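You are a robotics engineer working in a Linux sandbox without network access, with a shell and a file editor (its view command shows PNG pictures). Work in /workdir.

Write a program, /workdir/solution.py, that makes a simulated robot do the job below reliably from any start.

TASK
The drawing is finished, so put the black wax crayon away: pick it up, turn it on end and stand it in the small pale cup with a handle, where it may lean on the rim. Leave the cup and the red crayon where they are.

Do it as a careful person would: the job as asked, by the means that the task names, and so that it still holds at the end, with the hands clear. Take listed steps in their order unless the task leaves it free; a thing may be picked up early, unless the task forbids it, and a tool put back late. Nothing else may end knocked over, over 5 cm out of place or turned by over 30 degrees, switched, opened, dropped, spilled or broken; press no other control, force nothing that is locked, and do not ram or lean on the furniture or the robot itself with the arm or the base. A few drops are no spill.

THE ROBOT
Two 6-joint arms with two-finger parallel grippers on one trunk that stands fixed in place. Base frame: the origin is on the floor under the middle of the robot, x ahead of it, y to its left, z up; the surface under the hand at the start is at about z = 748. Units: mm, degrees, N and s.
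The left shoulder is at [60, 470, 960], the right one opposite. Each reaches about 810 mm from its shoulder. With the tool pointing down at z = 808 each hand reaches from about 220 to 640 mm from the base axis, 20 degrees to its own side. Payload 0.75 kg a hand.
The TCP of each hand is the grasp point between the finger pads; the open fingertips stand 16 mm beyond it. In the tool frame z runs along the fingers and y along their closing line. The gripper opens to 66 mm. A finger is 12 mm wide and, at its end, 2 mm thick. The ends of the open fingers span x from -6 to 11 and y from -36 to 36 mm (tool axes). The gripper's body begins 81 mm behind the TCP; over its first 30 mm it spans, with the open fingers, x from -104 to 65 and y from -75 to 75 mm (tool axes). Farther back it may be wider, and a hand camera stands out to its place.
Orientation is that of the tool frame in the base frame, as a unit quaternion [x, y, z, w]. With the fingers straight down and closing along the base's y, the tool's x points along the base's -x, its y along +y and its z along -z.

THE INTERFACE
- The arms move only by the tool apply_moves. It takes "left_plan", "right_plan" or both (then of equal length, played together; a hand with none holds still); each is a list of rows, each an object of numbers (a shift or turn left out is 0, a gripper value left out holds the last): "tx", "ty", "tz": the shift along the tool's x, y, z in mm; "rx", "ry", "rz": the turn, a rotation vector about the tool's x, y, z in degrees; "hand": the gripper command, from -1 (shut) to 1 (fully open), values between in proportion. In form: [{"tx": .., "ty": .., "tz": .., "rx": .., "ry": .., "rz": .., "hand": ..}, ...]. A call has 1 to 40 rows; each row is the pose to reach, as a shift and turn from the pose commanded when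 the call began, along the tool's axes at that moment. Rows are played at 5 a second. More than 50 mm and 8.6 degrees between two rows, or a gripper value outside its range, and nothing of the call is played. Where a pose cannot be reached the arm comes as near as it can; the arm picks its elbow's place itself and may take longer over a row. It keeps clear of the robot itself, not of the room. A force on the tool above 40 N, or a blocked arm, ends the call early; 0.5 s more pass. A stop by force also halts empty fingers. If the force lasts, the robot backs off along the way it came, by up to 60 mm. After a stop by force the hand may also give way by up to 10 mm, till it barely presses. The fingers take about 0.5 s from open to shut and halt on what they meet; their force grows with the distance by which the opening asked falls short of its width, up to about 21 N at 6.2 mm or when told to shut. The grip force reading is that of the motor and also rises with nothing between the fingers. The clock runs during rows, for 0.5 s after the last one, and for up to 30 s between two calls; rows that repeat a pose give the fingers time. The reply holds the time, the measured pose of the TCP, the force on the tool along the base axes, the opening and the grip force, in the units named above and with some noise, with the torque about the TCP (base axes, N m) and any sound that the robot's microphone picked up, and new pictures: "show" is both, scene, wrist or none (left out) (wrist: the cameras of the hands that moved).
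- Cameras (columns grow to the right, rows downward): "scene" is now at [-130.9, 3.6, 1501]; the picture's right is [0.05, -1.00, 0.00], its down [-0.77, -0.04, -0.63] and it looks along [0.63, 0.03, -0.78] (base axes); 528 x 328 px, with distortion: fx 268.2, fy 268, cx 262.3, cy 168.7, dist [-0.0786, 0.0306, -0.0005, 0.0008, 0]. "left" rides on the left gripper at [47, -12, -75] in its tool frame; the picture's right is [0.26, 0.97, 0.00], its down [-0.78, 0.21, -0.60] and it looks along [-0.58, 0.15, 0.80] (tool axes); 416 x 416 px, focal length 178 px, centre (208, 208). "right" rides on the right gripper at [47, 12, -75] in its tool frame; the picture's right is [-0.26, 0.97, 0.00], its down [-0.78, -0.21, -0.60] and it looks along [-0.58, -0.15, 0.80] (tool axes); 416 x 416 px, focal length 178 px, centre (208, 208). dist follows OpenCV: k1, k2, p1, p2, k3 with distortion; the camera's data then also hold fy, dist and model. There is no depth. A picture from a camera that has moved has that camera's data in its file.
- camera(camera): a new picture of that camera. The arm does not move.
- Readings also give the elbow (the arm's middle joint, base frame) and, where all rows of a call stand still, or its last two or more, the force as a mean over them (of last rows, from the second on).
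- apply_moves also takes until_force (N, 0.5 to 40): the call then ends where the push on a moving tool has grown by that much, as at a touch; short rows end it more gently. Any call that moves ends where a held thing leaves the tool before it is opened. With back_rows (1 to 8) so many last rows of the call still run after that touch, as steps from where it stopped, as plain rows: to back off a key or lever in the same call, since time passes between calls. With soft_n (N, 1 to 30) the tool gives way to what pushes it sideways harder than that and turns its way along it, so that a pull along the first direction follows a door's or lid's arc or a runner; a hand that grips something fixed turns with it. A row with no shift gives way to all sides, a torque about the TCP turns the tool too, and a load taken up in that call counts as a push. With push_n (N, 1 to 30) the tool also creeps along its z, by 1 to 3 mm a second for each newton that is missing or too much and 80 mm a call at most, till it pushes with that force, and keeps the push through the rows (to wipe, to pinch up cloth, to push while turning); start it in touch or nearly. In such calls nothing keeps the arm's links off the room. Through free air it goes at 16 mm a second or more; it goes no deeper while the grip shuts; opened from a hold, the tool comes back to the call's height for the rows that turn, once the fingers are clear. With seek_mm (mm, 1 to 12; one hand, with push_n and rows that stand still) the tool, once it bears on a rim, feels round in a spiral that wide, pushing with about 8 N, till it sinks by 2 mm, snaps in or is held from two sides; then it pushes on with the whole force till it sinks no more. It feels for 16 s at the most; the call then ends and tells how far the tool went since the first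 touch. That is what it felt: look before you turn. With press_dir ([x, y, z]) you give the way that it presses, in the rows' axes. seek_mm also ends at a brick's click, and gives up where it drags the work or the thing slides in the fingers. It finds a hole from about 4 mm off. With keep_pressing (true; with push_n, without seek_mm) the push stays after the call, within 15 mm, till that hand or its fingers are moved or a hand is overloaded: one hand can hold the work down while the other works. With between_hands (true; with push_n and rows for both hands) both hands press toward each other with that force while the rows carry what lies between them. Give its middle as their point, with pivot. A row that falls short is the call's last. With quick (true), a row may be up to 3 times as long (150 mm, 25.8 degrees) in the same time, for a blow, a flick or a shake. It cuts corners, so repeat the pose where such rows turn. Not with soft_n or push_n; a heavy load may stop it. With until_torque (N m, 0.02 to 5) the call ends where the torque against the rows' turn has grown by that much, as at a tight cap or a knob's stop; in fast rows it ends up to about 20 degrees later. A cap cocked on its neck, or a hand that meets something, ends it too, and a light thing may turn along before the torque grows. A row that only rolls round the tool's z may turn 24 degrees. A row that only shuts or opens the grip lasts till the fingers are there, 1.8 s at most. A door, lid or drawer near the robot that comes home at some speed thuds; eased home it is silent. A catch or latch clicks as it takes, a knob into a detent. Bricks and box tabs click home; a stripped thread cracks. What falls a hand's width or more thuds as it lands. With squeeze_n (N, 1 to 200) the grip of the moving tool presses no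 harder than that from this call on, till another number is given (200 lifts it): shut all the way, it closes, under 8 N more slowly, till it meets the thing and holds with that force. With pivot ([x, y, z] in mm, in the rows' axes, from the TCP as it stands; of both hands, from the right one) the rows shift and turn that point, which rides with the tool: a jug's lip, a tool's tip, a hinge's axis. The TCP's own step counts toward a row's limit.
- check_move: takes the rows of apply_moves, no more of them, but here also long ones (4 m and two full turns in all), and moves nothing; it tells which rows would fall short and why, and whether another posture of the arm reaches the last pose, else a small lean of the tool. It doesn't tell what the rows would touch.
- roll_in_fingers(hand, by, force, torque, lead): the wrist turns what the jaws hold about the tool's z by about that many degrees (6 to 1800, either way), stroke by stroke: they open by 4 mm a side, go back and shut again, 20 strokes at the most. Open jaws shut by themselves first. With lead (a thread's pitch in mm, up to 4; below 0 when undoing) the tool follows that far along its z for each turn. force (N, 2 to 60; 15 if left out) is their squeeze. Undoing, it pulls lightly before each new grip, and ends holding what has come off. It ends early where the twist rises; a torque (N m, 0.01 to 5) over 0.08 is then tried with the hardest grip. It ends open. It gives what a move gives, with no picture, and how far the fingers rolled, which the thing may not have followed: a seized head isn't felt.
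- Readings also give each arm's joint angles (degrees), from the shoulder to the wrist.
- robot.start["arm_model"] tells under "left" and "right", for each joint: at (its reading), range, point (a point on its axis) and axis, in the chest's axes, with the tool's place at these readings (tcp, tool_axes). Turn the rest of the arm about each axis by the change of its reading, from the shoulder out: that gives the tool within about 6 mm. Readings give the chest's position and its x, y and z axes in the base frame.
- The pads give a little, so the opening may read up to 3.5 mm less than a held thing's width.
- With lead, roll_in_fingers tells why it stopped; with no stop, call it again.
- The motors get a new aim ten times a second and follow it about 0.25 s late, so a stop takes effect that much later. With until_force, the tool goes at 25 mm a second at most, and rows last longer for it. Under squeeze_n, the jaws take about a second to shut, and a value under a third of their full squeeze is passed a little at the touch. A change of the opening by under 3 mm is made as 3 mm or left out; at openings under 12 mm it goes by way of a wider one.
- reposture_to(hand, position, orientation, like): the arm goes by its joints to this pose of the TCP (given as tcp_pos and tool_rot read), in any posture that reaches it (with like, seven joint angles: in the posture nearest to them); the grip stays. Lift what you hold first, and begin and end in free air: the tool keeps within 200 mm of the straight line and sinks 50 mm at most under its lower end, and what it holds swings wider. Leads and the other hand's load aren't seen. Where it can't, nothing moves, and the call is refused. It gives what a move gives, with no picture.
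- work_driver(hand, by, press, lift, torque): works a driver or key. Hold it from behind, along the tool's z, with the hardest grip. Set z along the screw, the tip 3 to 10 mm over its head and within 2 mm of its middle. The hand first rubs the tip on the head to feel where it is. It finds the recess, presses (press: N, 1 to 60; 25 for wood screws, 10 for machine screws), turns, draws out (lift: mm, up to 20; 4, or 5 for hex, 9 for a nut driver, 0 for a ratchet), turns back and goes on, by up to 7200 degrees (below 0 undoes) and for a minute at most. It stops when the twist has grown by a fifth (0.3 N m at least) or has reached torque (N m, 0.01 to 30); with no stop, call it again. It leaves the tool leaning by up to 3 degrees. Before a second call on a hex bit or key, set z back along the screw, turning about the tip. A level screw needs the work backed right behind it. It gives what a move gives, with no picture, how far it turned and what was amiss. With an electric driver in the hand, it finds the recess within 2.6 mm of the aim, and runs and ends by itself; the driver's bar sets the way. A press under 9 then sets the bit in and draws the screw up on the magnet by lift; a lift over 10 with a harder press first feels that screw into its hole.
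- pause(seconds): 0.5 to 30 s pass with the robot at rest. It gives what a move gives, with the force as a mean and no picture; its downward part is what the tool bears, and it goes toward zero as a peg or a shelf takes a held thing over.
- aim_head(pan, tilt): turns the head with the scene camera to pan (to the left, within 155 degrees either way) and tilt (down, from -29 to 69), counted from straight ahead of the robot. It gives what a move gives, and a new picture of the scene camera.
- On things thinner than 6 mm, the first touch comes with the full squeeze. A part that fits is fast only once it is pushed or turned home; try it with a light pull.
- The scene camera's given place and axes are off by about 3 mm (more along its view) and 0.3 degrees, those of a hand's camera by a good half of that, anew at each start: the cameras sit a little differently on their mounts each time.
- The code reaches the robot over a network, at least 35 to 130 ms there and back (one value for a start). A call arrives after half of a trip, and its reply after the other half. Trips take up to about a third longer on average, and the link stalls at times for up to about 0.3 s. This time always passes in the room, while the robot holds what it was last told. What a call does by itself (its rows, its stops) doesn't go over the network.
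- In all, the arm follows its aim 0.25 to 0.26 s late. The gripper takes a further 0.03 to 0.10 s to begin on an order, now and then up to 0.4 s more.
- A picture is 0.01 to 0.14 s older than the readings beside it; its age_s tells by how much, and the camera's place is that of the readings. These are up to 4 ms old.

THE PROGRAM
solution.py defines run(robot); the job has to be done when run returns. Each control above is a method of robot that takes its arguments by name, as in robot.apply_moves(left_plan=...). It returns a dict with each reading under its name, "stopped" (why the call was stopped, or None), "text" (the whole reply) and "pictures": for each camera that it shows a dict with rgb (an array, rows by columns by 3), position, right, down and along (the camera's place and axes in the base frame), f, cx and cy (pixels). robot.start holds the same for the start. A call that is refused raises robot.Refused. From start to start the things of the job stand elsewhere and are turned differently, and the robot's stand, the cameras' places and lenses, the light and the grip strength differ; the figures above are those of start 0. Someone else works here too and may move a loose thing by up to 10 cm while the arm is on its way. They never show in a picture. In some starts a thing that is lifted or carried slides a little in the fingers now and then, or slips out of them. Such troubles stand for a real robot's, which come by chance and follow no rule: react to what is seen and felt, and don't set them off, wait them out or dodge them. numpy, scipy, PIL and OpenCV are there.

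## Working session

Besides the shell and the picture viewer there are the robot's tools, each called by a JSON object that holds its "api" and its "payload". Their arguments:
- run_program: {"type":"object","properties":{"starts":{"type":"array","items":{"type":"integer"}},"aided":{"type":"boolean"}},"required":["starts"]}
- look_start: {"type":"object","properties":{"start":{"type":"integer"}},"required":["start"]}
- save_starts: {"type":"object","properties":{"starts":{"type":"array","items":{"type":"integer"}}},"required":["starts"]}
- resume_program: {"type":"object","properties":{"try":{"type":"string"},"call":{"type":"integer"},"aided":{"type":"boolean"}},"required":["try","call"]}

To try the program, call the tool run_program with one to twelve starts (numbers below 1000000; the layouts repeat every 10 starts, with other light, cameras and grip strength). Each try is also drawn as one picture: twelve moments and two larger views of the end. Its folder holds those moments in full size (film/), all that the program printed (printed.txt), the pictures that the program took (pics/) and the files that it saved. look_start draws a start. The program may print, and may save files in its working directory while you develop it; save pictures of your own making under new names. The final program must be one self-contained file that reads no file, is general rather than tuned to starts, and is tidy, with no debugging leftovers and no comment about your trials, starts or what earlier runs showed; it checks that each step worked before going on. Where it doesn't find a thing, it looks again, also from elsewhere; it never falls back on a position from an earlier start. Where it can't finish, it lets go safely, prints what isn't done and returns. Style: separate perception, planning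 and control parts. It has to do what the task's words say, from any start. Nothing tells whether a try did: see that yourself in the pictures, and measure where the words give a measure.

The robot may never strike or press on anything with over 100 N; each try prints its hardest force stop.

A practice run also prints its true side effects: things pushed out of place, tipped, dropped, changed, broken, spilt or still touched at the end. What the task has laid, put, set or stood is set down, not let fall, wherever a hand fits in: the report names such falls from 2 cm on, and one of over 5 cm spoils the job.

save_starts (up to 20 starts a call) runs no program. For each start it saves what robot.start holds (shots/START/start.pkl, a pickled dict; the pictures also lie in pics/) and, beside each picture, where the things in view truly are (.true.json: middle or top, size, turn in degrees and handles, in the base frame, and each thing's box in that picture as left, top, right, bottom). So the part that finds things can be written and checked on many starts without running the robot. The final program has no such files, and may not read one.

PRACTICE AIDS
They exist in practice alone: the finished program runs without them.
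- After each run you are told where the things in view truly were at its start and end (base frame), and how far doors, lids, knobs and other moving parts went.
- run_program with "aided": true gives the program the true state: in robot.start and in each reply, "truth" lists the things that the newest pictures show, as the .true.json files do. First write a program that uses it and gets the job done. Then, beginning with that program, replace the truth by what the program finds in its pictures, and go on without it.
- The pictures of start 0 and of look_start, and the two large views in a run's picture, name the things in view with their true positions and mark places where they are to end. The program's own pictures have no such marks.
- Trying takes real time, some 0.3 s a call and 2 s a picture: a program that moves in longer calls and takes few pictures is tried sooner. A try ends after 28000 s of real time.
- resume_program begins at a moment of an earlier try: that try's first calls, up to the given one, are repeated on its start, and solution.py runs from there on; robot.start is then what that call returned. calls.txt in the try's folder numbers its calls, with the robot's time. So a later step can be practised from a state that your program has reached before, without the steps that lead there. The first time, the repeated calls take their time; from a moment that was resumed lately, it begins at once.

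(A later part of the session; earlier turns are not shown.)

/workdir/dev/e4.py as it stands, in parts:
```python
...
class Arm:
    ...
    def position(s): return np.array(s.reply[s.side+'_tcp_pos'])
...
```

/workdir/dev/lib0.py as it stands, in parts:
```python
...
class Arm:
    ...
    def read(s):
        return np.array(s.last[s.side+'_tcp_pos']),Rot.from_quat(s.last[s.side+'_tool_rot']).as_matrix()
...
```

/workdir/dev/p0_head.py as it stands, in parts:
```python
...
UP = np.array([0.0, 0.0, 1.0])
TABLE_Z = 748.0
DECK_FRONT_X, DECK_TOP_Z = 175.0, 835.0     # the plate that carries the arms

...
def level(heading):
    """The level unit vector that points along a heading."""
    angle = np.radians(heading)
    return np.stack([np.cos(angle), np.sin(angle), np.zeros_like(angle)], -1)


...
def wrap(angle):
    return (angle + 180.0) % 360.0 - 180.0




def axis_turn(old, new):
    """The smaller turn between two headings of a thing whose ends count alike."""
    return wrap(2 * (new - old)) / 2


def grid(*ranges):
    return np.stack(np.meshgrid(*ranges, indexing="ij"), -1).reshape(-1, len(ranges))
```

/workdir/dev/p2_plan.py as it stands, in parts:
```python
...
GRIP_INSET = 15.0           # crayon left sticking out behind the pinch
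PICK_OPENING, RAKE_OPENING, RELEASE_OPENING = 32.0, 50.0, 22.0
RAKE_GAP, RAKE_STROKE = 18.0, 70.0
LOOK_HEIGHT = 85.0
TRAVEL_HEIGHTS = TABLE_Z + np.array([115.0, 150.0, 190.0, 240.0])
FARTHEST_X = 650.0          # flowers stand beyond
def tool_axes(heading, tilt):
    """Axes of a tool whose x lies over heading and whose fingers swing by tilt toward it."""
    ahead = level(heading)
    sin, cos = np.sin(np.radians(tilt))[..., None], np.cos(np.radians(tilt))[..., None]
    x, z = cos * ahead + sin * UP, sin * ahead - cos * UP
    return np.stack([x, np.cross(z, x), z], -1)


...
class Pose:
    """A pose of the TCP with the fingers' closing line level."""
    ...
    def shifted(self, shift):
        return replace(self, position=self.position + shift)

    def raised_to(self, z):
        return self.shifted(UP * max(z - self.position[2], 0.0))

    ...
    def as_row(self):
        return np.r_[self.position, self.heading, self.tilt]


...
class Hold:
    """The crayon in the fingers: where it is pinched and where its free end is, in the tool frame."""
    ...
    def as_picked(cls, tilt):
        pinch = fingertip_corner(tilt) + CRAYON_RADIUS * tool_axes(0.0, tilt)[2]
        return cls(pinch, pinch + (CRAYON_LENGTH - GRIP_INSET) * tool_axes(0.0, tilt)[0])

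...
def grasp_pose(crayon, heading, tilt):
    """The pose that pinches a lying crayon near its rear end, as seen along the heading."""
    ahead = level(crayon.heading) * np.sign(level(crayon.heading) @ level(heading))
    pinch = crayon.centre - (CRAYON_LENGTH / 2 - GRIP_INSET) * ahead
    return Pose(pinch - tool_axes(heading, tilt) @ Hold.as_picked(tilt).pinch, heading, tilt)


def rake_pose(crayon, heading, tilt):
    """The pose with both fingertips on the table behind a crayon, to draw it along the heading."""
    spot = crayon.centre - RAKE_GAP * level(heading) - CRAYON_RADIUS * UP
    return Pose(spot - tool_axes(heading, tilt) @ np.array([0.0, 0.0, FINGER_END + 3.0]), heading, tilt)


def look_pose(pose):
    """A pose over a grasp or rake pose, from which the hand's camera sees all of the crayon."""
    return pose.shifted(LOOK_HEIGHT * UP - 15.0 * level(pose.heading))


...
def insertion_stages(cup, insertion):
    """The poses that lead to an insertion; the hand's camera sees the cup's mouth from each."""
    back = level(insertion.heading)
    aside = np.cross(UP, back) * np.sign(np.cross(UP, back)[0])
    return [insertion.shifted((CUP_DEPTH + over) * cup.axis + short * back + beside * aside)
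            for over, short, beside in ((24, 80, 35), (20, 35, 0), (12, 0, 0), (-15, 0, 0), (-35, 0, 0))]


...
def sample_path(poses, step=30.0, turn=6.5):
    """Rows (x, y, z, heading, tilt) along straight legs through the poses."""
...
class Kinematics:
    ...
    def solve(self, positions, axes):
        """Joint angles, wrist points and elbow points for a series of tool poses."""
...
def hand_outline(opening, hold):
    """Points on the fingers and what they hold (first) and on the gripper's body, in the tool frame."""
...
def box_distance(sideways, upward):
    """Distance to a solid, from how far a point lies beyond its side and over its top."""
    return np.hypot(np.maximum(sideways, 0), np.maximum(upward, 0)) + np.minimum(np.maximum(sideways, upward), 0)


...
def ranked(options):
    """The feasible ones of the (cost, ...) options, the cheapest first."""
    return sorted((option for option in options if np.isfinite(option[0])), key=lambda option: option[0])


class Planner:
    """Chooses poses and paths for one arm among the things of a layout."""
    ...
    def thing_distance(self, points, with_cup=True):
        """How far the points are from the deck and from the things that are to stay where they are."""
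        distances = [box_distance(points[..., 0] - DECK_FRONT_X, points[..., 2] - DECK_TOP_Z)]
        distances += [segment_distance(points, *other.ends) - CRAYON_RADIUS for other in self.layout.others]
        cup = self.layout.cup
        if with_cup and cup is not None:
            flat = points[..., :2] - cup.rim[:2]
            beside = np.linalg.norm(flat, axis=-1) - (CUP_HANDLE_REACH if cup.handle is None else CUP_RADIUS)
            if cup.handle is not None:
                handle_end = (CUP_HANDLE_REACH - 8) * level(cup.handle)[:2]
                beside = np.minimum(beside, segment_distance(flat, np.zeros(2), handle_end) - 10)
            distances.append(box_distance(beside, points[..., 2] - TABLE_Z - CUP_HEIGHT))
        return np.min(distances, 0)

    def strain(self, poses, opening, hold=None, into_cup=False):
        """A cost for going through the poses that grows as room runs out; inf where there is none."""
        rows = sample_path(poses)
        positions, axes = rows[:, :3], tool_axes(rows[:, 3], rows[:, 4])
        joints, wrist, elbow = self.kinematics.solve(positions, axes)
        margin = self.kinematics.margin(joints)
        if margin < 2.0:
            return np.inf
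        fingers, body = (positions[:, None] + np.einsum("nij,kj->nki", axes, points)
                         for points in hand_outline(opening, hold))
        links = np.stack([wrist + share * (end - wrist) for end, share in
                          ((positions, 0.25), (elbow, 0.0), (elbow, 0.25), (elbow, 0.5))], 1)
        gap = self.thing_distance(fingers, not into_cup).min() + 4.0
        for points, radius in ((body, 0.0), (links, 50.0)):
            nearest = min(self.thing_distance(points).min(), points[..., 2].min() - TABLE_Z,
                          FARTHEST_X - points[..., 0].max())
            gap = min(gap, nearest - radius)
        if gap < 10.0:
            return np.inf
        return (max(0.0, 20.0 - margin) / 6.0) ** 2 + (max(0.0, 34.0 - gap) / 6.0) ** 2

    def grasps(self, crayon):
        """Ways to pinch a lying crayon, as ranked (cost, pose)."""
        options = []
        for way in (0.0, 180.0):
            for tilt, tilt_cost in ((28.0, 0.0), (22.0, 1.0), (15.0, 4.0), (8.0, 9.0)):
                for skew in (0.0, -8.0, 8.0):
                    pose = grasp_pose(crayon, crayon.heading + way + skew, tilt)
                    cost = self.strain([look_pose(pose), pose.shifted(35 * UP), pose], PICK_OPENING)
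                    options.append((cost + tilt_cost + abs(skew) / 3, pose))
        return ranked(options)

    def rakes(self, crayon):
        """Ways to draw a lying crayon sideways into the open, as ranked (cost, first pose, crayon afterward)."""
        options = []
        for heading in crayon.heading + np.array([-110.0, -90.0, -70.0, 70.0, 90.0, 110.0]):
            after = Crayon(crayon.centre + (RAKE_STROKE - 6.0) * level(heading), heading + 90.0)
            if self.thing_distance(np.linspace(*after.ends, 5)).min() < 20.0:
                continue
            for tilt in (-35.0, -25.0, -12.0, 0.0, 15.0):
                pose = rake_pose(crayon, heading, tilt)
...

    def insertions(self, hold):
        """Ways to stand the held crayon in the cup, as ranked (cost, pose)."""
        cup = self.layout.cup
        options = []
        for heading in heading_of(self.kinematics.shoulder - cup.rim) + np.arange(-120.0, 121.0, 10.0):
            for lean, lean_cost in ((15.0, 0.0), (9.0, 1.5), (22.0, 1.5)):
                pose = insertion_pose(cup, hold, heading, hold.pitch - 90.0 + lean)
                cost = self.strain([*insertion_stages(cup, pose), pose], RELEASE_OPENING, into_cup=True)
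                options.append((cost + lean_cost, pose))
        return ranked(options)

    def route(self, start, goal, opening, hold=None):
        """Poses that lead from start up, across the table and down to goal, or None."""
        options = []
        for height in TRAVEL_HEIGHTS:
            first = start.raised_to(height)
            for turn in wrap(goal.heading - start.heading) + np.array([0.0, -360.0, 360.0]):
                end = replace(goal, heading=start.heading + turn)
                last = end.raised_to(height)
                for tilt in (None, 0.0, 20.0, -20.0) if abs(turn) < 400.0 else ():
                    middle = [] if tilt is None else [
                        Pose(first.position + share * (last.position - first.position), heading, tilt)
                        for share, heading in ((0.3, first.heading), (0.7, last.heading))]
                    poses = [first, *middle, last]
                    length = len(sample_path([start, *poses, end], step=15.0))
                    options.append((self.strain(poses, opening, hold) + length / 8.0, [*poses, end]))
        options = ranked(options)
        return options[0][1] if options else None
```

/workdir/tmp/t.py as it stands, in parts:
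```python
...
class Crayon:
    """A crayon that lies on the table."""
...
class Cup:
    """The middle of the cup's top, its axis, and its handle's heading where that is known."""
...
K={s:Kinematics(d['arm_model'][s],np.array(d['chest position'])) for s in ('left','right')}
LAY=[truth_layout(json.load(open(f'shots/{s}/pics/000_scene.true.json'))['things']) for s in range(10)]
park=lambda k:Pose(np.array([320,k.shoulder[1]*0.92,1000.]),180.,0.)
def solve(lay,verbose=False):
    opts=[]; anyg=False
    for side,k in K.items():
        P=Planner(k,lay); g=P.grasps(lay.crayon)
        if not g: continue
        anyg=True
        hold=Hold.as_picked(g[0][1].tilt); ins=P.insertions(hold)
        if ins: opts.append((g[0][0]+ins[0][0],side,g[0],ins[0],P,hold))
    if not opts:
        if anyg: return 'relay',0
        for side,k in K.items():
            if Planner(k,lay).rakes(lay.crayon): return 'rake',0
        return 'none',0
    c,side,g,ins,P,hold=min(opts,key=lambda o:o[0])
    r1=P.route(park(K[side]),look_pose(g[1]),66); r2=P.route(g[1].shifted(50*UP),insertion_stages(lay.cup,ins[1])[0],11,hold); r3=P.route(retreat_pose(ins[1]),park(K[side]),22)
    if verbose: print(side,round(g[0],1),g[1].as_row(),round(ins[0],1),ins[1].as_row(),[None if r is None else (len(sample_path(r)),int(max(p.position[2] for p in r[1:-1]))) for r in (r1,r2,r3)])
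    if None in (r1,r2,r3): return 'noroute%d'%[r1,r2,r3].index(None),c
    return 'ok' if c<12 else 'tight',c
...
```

```bash
cd /workdir; python3 - <<'EOF'
s=open('dev/p2_plan.py').read()

s=s.replace('''PICK_OPENING, RAKE_OPENING, RELEASE_OPENING = 32.0, 50.0, 22.0
RAKE_GAP, RAKE_STROKE = 18.0, 70.0
''','''PICK_OPENING, RAKE_OPENING, RELEASE_OPENING = 30.0, 44.0, 22.0
RAKE_GAP = 16.0             # between the fingertips and the crayon's axis, before the stroke
''')

a=s.index('    def strain('); b=s.index('    def insertions(')
s=s[:a]+'''    def strain(self, poses, opening, hold=None, into_cup=False):
        """A cost for going through the poses that grows as room runs out; inf where there is none."""
        rows = sample_path(poses)
        positions, axes = rows[:, :3], tool_axes(rows[:, 3], rows[:, 4])
        joints, wrist, elbow = self.kinematics.solve(positions, axes)
        margin = self.kinematics.margin(joints)
        if margin < 2.0:
            return np.inf
        fingers, body = (positions[:, None] + np.einsum("nij,kj->nki", axes, points)
                         for points in hand_outline(opening, hold))
        links = np.stack([wrist + share * (end - wrist) for end, share in
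                          ((positions, 0.25), (elbow, 0.0), (elbow, 0.25), (elbow, 0.5))], 1)
        gap = self.thing_distance(fingers, not into_cup).min() + 12.0
        for points, radius in ((body, 0.0), (links, 50.0)):
            nearest = min(self.thing_distance(points).min(), points[..., 2].min() - TABLE_Z,
                          FARTHEST_X - points[..., 0].max())
            gap = min(gap, nearest - radius)
        if gap < 10.0:
            return np.inf
        return (max(0.0, 20.0 - margin) / 6.0) ** 2 + (max(0.0, 34.0 - gap) / 5.0) ** 2

    def grasps(self, crayon):
        """Ways to pinch a lying crayon, as ranked (cost, pose)."""
        options = []
        for way in (0.0, 180.0):
            for tilt, tilt_cost in ((28.0, 0.0), (22.0, 1.0), (15.0, 4.0), (8.0, 9.0)):
                for skew in (0.0, -8.0, 8.0):
                    pose = grasp_pose(crayon, crayon.heading + way + skew, tilt)
                    cost = self.strain([look_pose(pose), pose.shifted(35 * UP), pose], PICK_OPENING)
                    options.append((cost + tilt_cost + abs(skew) / 3, pose))
        return ranked(options)

    def rakes(self, crayon):
        """Ways to draw a lying crayon sideways, as ranked (cost, first pose, stroke, crayon afterward)."""
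        options = []
        for heading, stroke in grid(crayon.heading + np.array([-110, -90, -70, 70, 90, 110]), (40.0, 75.0)):
            after = Crayon(crayon.centre + (stroke - 5.0) * level(heading), heading + 90.0)
            if self.thing_distance(np.linspace(*after.ends, 5)).min() < 12.0:
                continue
            for tilt in (-35.0, -25.0, -12.0, 0.0, 15.0):
                pose = rake_pose(crayon, heading, tilt)
                poses = [look_pose(pose), pose.shifted(35 * UP), pose, pose.shifted(stroke * level(heading))]
                skew = axis_turn(crayon.heading, after.heading)
                options.append((self.strain(poses, RAKE_OPENING) + abs(skew) / 5, pose, stroke, after))
        return ranked(options)

'''+s[b:]

a=s.index('    def route(')
s=s[:a]+'''    def route(self, start, goal, opening, hold=None):
        """Poses that lead from start up, across the table and down to goal, or None."""
        options = []
        for height, laps in grid(TRAVEL_HEIGHTS, (0.0, -360.0, 360.0)):
            turn = wrap(goal.heading - start.heading) + laps
            if abs(turn) > 400.0:
                continue
            end = replace(goal, heading=start.heading + turn)
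            first, last = start.raised_to(height), end.raised_to(height)

            def between(share, turned, tilt):
                return Pose(first.position + share * (last.position - first.position), start.heading + turned * turn, tilt)

            middles = [[]] + [[between(early, begun, tilt), between(1 - early, 1 - begun, tilt)]
                              for early, begun in ((0.3, 0.0), (0.0, 0.25)) for tilt in (0.0, 20.0, -20.0)]
            for middle in middles:
                poses = [first, *middle, last]
                length = len(sample_path([start, *poses, end], step=15.0))
                options.append((self.strain(poses, opening, hold) + length / 8.0, [*poses, end]))
        options = ranked(options)
        return options[0][1] if options else None
'''
s=s.replace('''        distances = [box_distance(points[..., 0] - DECK_FRONT_X, points[..., 2] - DECK_TOP_Z)]
''','''        beyond_deck = np.maximum(points[..., 2] - DECK_TOP_Z, DECK_BOTTOM_Z - points[..., 2])
        distances = [box_distance(points[..., 0] - DECK_FRONT_X, beyond_deck)]
''')
open('dev/p2_plan.py','w').write(s)
s=open('dev/p0_head.py').read()
s=s.replace("DECK_FRONT_X, DECK_TOP_Z = 175.0, 835.0     # the plate that carries the arms","DECK_FRONT_X, DECK_BOTTOM_Z, DECK_TOP_Z = 175.0, 790.0, 835.0   # the plate that carries the arms")
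open('dev/p0_head.py','w').write(s)
EOF
cat dev/p0_head.py dev/p1_see.py dev/p2_plan.py dev/t_mc.py > tmp/t.py; time python3 tmp/t.py 600; ls runs/006_start0/pics
```

```text
right 1.1 [329. -33. 764. 167.  28.] 0.6 [ 417.  118.  827. -141.  -47.] [(16, 863), (16, 900), (20, 1000)]
right 0.0 [ 397. -123.  764.  137.   28.] 0.0 [247.  47. 827. -70. -47.] [(14, 863), (28, 900), (20, 1000)]
left 0.0 [ 462.   87.  764. -101.   28.] 0.0 [385. 350. 827.  50. -47.] [(15, 863), (36, 900), (23, 1000)]
right 2.1 [ 332.  -91.  765. -201.   22.] 0.0 [ 460.  -12.  825. -181.  -53.] [(15, 863), (13, 899), (17, 1000)]
right 0.0 [ 357. -236.  764. -159.   28.] 0.0 [277.  12. 827. -84. -47.] [(11, 863), (18, 900), (18, 1000)]
left 10.1 [283. 112. 764. 124.   8.] 0.0 [376.  90. 821.  80. -67.] [(15, 863), (15, 894), (20, 1000)]
right 1.0 [292. -62. 765. 150.  22.] 0.0 [ 405.   85.  825. -152.  -53.] [(15, 863), (16, 899), (19, 1000)]
right 0.5 [ 408. -191.  764.  214.   28.] 0.0 [286. 112. 827. -81. -47.] [(13, 863), (17, 900), (19, 1000)]
left 6.7 [358.  68. 765. -37.  15.] 0.0 [355. 209. 823.  49. -60.] [(36, 863), (19, 897), (24, 1000)]
right 1.5 [299. -40. 765.  76.  22.] 0.0 [ 329.  118.  825. -145.  -53.] [(19, 863), (26, 899), (20, 1000)]
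4.237326383590698
0 cup noroute0 [301. -27. 753.] -13 [439. 188. 806.] 93
5 cup noroute2 [270. 131. 753.] -56 [320.  38. 806.] 34
8 cup noroute1 [375.  50. 753.] -225 [349. 134. 806.] 25
8 cup noroute1 [375.  50. 753.] -225 [392. 122. 806.] 33
5 crayon none [185. 133. 753.] -86 [376.  91. 806.] 38
0 cup noroute0 [301. -27. 753.] -13 [446. 209. 806.] 93
6 crayon none [197. -13. 753.] -71 [403.  84. 806.] 38
0 cup noroute0 [301. -27. 753.] -13 [427. 196. 806.] 93
8 cup noroute1 [375.  50. 753.] -225 [400. 142. 806.] 53
5 crayon none [201. 101. 753.] -12 [376.  91. 806.] 37
5 crayon none [192.  83. 753.] -89 [376.  91. 806.] 41
8 cup noroute1 [375.  50. 753.] -225 [374. 141. 806.] 37
8 crayon noroute1 [430.  19. 753.] -257 [356. 210. 806.] 96
6 crayon none [183. -16. 753.] -71 [403.  84. 806.] 37
8 cup noroute1 [375.  50. 753.] -225 [262. 199. 806.] 68
6 crayon none [196. -41. 753.] -65 [403.  84. 806.] 37
0 cup noroute0 [301. -27. 753.] -13 [488. 152. 806.] 93
8 cup noroute1 [375.  50. 753.] -225 [322. 159. 806.] 53
5 crayon none [191.  75. 753.] -92 [376.  91. 806.] 40
2 crayon relay [519.  22. 753.] -129 [387. 352. 806.] 286
5 crayon none [204. 123. 753.] -15 [376.  91. 806.] 37
[(('crayon', 'none'), 8), (('crayon', 'noroute1'), 1), (('crayon', 'ok'), 311), (('crayon', 'rake'), 6), (('crayon', 'relay'), 1), (('crayon', 'tight'), 41), (('cup', 'noroute0'), 4), (('cup', 'noroute1'), 6), (('cup', 'noroute2'), 1), (('cup', 'ok'), 158), (('cup', 'tight'), 14)]
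000_left.json
000_left.png
000_right.json
000_right.png
000_scene.json
000_scene.png
001_scene.json
001_scene.png
003_left.json
003_left.png
003_scene.json
003_scene.png
005_left.json
005_left.png
005_scene.json
005_scene.png
025_right.json
025_right.png
025_scene.json
025_scene.png
026_right.json
026_right.png
026_scene.json
026_scene.png
real	4m4.918s
user	4m4.860s
sys	0m0.148s
```

```bash
cd /workdir; sed '/^t0=time.time()/,$d' dev/t_mc.py > tmp/mc_head.py; cat > tmp/x.py <<'EOF'
for li,cup in ((0,(439,188)),(8,(349,134))):
    L=LAY[li]; L=replace(L,cup=Cup(np.array([*cup,806.]),UP,L.cup.handle)); solve(L,True)
    k=K['left']; P=Planner(k,L); g=P.grasps(L.crayon)[0][1]; hold=Hold.as_picked(g.tilt); i=P.insertions(hold)[0][1]
    for p in (park(k),look_pose(g),g,insertion_stages(L.cup,i)[0],i): print(p.as_row(),k.solve(p.position[None],p.axes[None])[0][0])
print(k.limits)
EOF
cat dev/p0_head.py dev/p1_see.py dev/p2_plan.py tmp/mc_head.py tmp/x.py > tmp/t.py; python3 tmp/t.py
```

```text
left 18.2 [323. -33. 764. 175.   8.] 0.0 [440. 188. 821. 183. -67.] [None, (13, 894), (12, 1000)]
[ 320.  432. 1000.  180.    0.] [ -8. -17. 119.   0.  78.  -8.]
[338. -34. 849. 175.   8.] [-59.  61.  30.  -6.  94. -54.]
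[323. -33. 764. 175.   8.] [-60.  63.  43.  -7.  79. -53.]
[362. 148. 895. 183. -67.] [ -70.   23.  120.   88.   62. -139.]
[440. 188. 821. 183. -67.] [ -56.   36.  119.  108.   56. -153.]
right 7.7 [ 395.   29.  764. -233.   28.] 0.0 [349. 136. 827. -96. -47.] [(18, 863), None, (28, 1000)]
[ 320.  432. 1000.  180.    0.] [ -8. -17. 119.   0.  78.  -8.]
[ 402.   23.  849. -225.    8.] [-52.  60.  32.  -1.  96.  -7.]
[ 391.   34.  764. -225.    8.] [-52.  60.  48.  -1.  80.  -7.]
[426. 173. 895.  51. -67.] [-18.  44.  78. -59.  94. 128.]
[348. 133. 821.  51. -67.] [-26.  45.  94. -65.  81. 141.]
[[-175.  175.]
 [-104.   70.]
 [  25.  178.]
 [-175.  175.]
 [   6.  126.]
 [-175.  175.]]
```

```bash
cd /workdir; python3 - <<'EOF'
s=open('dev/p2_plan.py').read()
a=s.index('    def route(')
s=s[:a]+'''    def route(self, start, goal, opening, hold=None):
        """Poses that lead from start up, across the table and down to goal, or None."""
        options = []
        for height, laps, inset in grid(TRAVEL_HEIGHTS, (0.0, -360.0, 360.0), (0.0, 0.3)):
            end = replace(goal, heading=start.heading + wrap(goal.heading - start.heading) + laps)
            shift = inset * (end.position - start.position)
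            crossing = [start.shifted(shift).raised_to(height), end.shifted(-shift).raised_to(height)]
            for tilt in (None, 0.0, 20.0, -20.0):
                poses = [pose if tilt is None else replace(pose, tilt=tilt) for pose in crossing] + [end]
                length = len(sample_path([start, *poses], step=15.0))
                options.append((self.strain([start, *poses], opening, hold, room=60.0) + length / 4.0, poses))
        options = ranked(options)
        return options[0][1] if options else None
'''
s=s.replace('''    def strain(self, poses, opening, hold=None, into_cup=False):
        """A cost for going through the poses that grows as room runs out; inf where there is none."""
        rows = sample_path(poses)
''','''    def strain(self, poses, opening, hold=None, into_cup=False, room=34.0):
        """A cost for going through the poses that grows as room runs out; inf where there is none."""
        rows = sample_path(poses)
''')
s=s.replace("(max(0.0, 34.0 - gap) / 5.0) ** 2","(7.0 * max(0.0, 1.0 - gap / room)) ** 2")
s=s.replace("np.array([115.0, 150.0, 190.0, 240.0])","np.array([100.0, 135.0, 175.0, 240.0])")
open('dev/p2_plan.py','w').write(s)
s=open('dev/t_mc.py').read()
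s=s.replace("g[1].shifted(50*UP)","look_pose(g[1])")
open('dev/t_mc.py','w').write(s)
EOF
cat dev/p0_head.py dev/p1_see.py dev/p2_plan.py dev/t_mc.py > tmp/t.py; time python3 tmp/t.py 450
```

```text
right 1.1 [329. -33. 764. 167.  28.] 0.6 [ 417.  118.  827. -141.  -47.] [(16, 849), (16, 900), (20, 1000)]
right 0.0 [ 397. -123.  764.  137.   28.] 0.0 [247.  47. 827. -70. -47.] [(13, 849), (28, 900), (20, 1000)]
left 0.0 [ 462.   87.  764. -101.   28.] 0.0 [385. 350. 827.  50. -47.] [(15, 849), (36, 900), (23, 1000)]
right 2.2 [ 332.  -91.  765. -201.   22.] 0.0 [ 460.  -12.  825. -181.  -53.] [(14, 849), (13, 899), (17, 1000)]
right 0.0 [ 357. -236.  764. -159.   28.] 0.0 [277.  12. 827. -84. -47.] [(10, 849), (18, 900), (18, 1000)]
left 10.2 [283. 112. 764. 124.   8.] 0.0 [376.  90. 821.  80. -67.] [(14, 849), (15, 894), (20, 1000)]
right 1.0 [292. -62. 765. 150.  22.] 0.0 [ 405.   85.  825. -152.  -53.] [(15, 849), (16, 899), (19, 1000)]
right 0.5 [ 408. -191.  764.  214.   28.] 0.0 [286. 112. 827. -81. -47.] [(12, 849), (17, 900), (19, 1000)]
left 6.8 [358.  68. 765. -37.  15.] 0.0 [355. 209. 823.  49. -60.] [(35, 849), (20, 923), (24, 1000)]
right 1.5 [299. -40. 765.  76.  22.] 0.0 [ 329.  118.  825. -145.  -53.] [(18, 849), (26, 899), (20, 1000)]
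5.579227447509766
8 cup noroute1 [375.  50. 753.] -225 [349. 134. 806.] 25
8 cup noroute1 [375.  50. 753.] -225 [392. 122. 806.] 33
5 crayon none [185. 133. 753.] -86 [376.  91. 806.] 38
6 crayon none [197. -13. 753.] -71 [403.  84. 806.] 38
8 cup noroute1 [375.  50. 753.] -225 [400. 142. 806.] 53
5 crayon none [201. 101. 753.] -12 [376.  91. 806.] 37
5 crayon none [192.  83. 753.] -89 [376.  91. 806.] 41
8 cup noroute1 [375.  50. 753.] -225 [374. 141. 806.] 37
8 crayon noroute1 [430.  19. 753.] -257 [356. 210. 806.] 96
6 crayon none [183. -16. 753.] -71 [403.  84. 806.] 37
8 cup noroute1 [375.  50. 753.] -225 [262. 199. 806.] 68
6 crayon none [196. -41. 753.] -65 [403.  84. 806.] 37
[(('crayon', 'none'), 6), (('crayon', 'noroute1'), 1), (('crayon', 'ok'), 232), (('crayon', 'rake'), 6), (('crayon', 'tight'), 31), (('cup', 'noroute1'), 5), (('cup', 'ok'), 119), (('cup', 'tight'), 13)]
real	3m43.255s
user	3m43.290s
sys	0m0.108s
```

```bash
cd /workdir; sed '/^t0=time.time()/,$d' dev/t_mc.py > tmp/mc_head.py; cat > tmp/x.py <<'EOF'
for li,cup in ((8,(349,134)),):
    L=LAY[li]; L=replace(L,cup=Cup(np.array([*cup,806.]),UP,L.cup.handle)); solve(L,True)
    k=K['right']; P=Planner(k,L); g=P.grasps(L.crayon)[0][1]; hold=Hold.as_picked(g.tilt); I=P.insertions(hold); i=I[0][1]
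    for p in (park(k),look_pose(g),g,insertion_stages(L.cup,i)[0],i): print(p.as_row(),k.solve(p.position[None],p.axes[None])[0][0])
    print([(round(c),round(i.heading),round(i.tilt),P.route(look_pose(g),insertion_stages(L.cup,i)[0],11,hold) is not None) for c,i in I])
    rows=sample_path([look_pose(g),replace(insertion_stages(L.cup,i)[0])]); print(k.solve(rows[:,:3],tool_axes(rows[:,3],rows[:,4]))[0])
EOF
cat dev/p0_head.py dev/p1_see.py dev/p2_plan.py tmp/mc_head.py tmp/x.py > tmp/t.py; python3 tmp/t.py
```

```text
right 7.7 [ 395.   29.  764. -233.   28.] 0.0 [349. 136. 827. -96. -47.] [(18, 849), None, (20, 964)]
[ 320. -432. 1000.  180.    0.] [  8. -17. 119.   0.  78.   8.]
[ 404.   18.  849. -233.   28.] [46. 55. 45. 29. 76. 93.]
[ 395.   29.  764. -233.   28.] [47. 63. 46. 30. 68. 90.]
[376.  53. 901. -96. -47.] [ 51.  34.  83.  51.  31. -71.]
[349. 136. 827. -96. -47.] [ 59.  51.  66.  46.  26. -61.]
[(0, -96, -47, False), (0, -136, -47, False), (0, -146, -47, False), (0, -86, -47, False), (2, -86, -53, False), (2, -146, -53, True), (2, -116, -40, False), (2, -126, -40, False), (2, -106, -40, False), (2, -76, -47, False), (2, -156, -47, False), (2, -96, -53, False), (2, -136, -40, False), (2, -96, -40, False), (2, -136, -53, True), (2, -106, -47, False), (3, -156, -53, True), (3, -76, -53, False), (3, -146, -40, False), (3, -86, -40, False), (5, -126, -47, False), (5, -156, -40, False), (5, -76, -40, False), (6, -166, -47, False), (6, -66, -47, False), (6, -116, -47, False), (6, -166, -53, False), (6, -66, -53, False), (8, -106, -53, False), (10, -126, -53, False)]
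[[ 46.  55.  45.  29.  76.  93.]
 [ 47.  59.  38.  25.  82.  91.]
 [ 48.  62.  29.  22.  89.  89.]
 [ 49.  71.  11.  19.  99.  88.]
 [ 50.  70.  11.  16. 101.  84.]
 [ 51.  70.  11.  13. 102.  79.]
 [ 53.  70.  11.  10. 102.  74.]
 [ 54.  69.  11.   7. 102.  70.]
 [ 55.  69.  11.   4. 102.  65.]
 [ 56.  69.  11.   1. 101.  60.]
 [ 57.  68.  11.  -2.  99.  55.]
 [ 58.  62.  24.  -4.  91.  50.]
 [ 59.  57.  33.  -6.  84.  46.]
 [ 59.  53.  41.  -7.  78.  42.]
 [ 60.  50.  47.  -9.  72.  38.]
 [ 60.  47.  53.  -9.  66.  33.]
 [ 60.  44.  59. -10.  60.  29.]
 [ 60.  41.  64.  -9.  54.  24.]
 [ 60.  39.  68.  -8.  48.  18.]
 [ 59.  37.  72.  -6.  42.  11.]
 [ 58.  36.  76.  -1.  37.   2.]
 [ 57.  34.  79.   6.  32.  -9.]
 [ 56.  34.  81.  15.  29. -23.]
 [ 55.  33.  82.  27.  27. -39.]
 [ 53.  34.  83.  40.  28. -56.]
 [ 51.  34.  83.  51.  31. -71.]]
```

```bash
cd /workdir; for s in 8 3 7 10; do echo == $s; grep -E "^(near|nearer|down|touch) " runs/004_start$s/trace.txt | sed -E 's/ q \[.*//' | sed -E 's/\] \[[^]]*\] F/] F/' | cut -c1-130; done
```

```text
== 8
near 14.2 [ 354.    68.2  794.9 -397.    15. ] err [0.8 1.8 1.7] F [-8.3, 11.9, 5.4]
nearer 15.2 [ 356.    66.7  774.8 -397.    15. ] err [0.6 2.1 1.6] F [-7.6, 12.0, 5.1]
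down 16.0 [ 356.    66.7  771.8 -397.    15. ] err [1.  1.7 1.6] F [-7.5, 10.0, 5.2]
down 16.8 [ 356.    66.7  768.8 -397.    15. ] err [2.4 1.1 3.4] F [-4.1, 3.3, 5.7]
touch 17.8 [ 356.    66.7  768.8 -397.    15. ] err [2.2 1.1 2.8] F [-4.0, 4.9, 5.2]
near 27.2 [ 359.1   73.8  793.5 -396.    15. ] err [-1.5  3.9  0.7] F [-7.8, 10.9, 5.4]
nearer 28.2 [ 362.    69.2  775.8 -396.    15. ] err [-1.7  4.7  1.8] F [-7.2, 11.1, 5.1]
down 29.0 [ 362.    69.2  772.8 -396.    15. ] err [-1.5  4.4  1.6] F [-8.3, 10.8, 5.1]
down 29.8 [ 362.    69.2  769.8 -396.    15. ] err [-0.2  4.3  1.3] F [-8.1, 11.0, 5.5]
down 30.5 [ 362.    69.2  766.8 -396.    15. ] err [-0.   4.   1.6] F [-8.3, 10.9, 5.0]
down 31.3 [ 362.    69.2  763.8 -396.    15. ] err [0.2 4.  1.7] F [-8.1, 10.7, 5.0]
down 32.1 [ 362.    69.2  760.8 -396.    15. ] err [0.5 3.7 3.8] F [-9.8, 11.9, 10.0]
touch 33.1 [ 362.    69.2  760.8 -396.    15. ] err [0.7 3.5 3.8] F [-9.1, 10.7, 6.8]
== 3
near 7.4 [ 333.1  -95.   792.3 -209.    28. ] err [3.2 1.1 8.1] F [3.2, 1.7, 5.2]
nearer 8.4 [ 331.4  -93.1  768.3 -209.    28. ] err [2.7 0.1 7.4] F [-4.2, -7.6, 7.9]
down 9.3 [ 331.4  -93.1  765.3 -209.    28. ] err [ 2.9  0.3 10.3] F [-8.4, -11.2, 11.2]
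down 10.1 [ 331.4  -93.1  762.3 -209.    28. ] err [ 3.1  0.5 13.2] F [-6.2, -10.7, 15.7]
touch 11.1 [ 331.4  -93.1  762.3 -209.    28. ] err [ 3.2  0.6 13.2] F [-6.2, -10.3, 17.5]
== 7
near 8.5 [ 406.1 -192.7  792.2 -146.    28. ] err [3.  2.5 6.1] F [3.3, 1.8, 5.6]
nearer 9.6 [ 405.6 -192.9  770.3 -146.    28. ] err [3.5 2.8 5.9] F [0.1, 0.1, 5.0]
down 10.4 [ 405.6 -192.9  767.3 -146.    28. ] err [3.5 3.2 6.2] F [2.1, 0.6, 5.2]
down 11.3 [ 405.6 -192.9  764.3 -146.    28. ] err [3.4 2.9 6.7] F [1.2, 1.4, 5.1]
down 12.2 [ 405.6 -192.9  761.3 -146.    28. ] err [3.1 2.9 6.9] F [0.7, 1.5, 5.3]
down 13.0 [ 405.6 -192.9  758.3 -146.    28. ] err [3.1 2.9 7.4] F [1.9, 2.0, 5.3]
down 13.8 [ 405.6 -192.9  755.3 -146.    28. ] err [2.8 2.5 7.6] F [0.1, 0.1, 5.9]
down 14.7 [ 405.6 -192.9  752.3 -146.    28. ] err [2.7 2.5 9.7] F [-11.8, -9.7, 10.2]
touch 15.8 [ 405.6 -192.9  752.3 -146.    28. ] err [2.7 2.5 9.6] F [-11.0, -8.5, 10.3]
== 10
near 6.8 [ 328.6  -37.5  791.7 -193.    28. ] err [3.8 2.2 6.8] F [4.5, 3.5, 4.3]
near 15.6 [ 315.7   10.4  792.3 -261.    28. ] err [ 1.1 -0.8  3.3] F [-8.9, -13.8, 4.9]
nearer 16.6 [ 317.6   13.4  774.1 -261.    28. ] err [ 0.1 -1.4  3.7] F [-8.8, -14.0, 5.5]
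down 17.3 [ 317.6   13.4  771.1 -261.    28. ] err [ 0.1 -1.1  3.8] F [-8.4, -14.1, 4.4]
down 18.1 [ 317.6   13.4  768.1 -261.    28. ] err [ 0.5 -0.3  5. ] F [-6.8, -10.7, 6.4]
down 18.8 [ 317.6   13.4  765.1 -261.    28. ] err [ 0.5 -0.5  4. ] F [-7.3, -11.6, 6.4]
down 19.6 [ 317.6   13.4  762.1 -261.    28. ] err [0.5 0.1 4.9] F [-5.2, -8.5, 6.5]
down 20.3 [ 317.6   13.4  759.1 -261.    28. ] err [ 0.2 -0.6  4.8] F [-7.4, -10.3, 4.7]
down 21.1 [ 317.6   13.4  756.1 -261.    28. ] err [ 0.3 -0.1  5.7] F [-6.0, -8.6, 5.9]
down 21.8 [ 317.6   13.4  753.1 -261.    28. ] err [0.5 0.1 8.4] F [-7.3, -15.0, 10.0]
touch 22.8 [ 317.6   13.4  753.1 -261.    28. ] err [0.6 0.3 8.4] F [-7.7, -13.5, 10.3]
```

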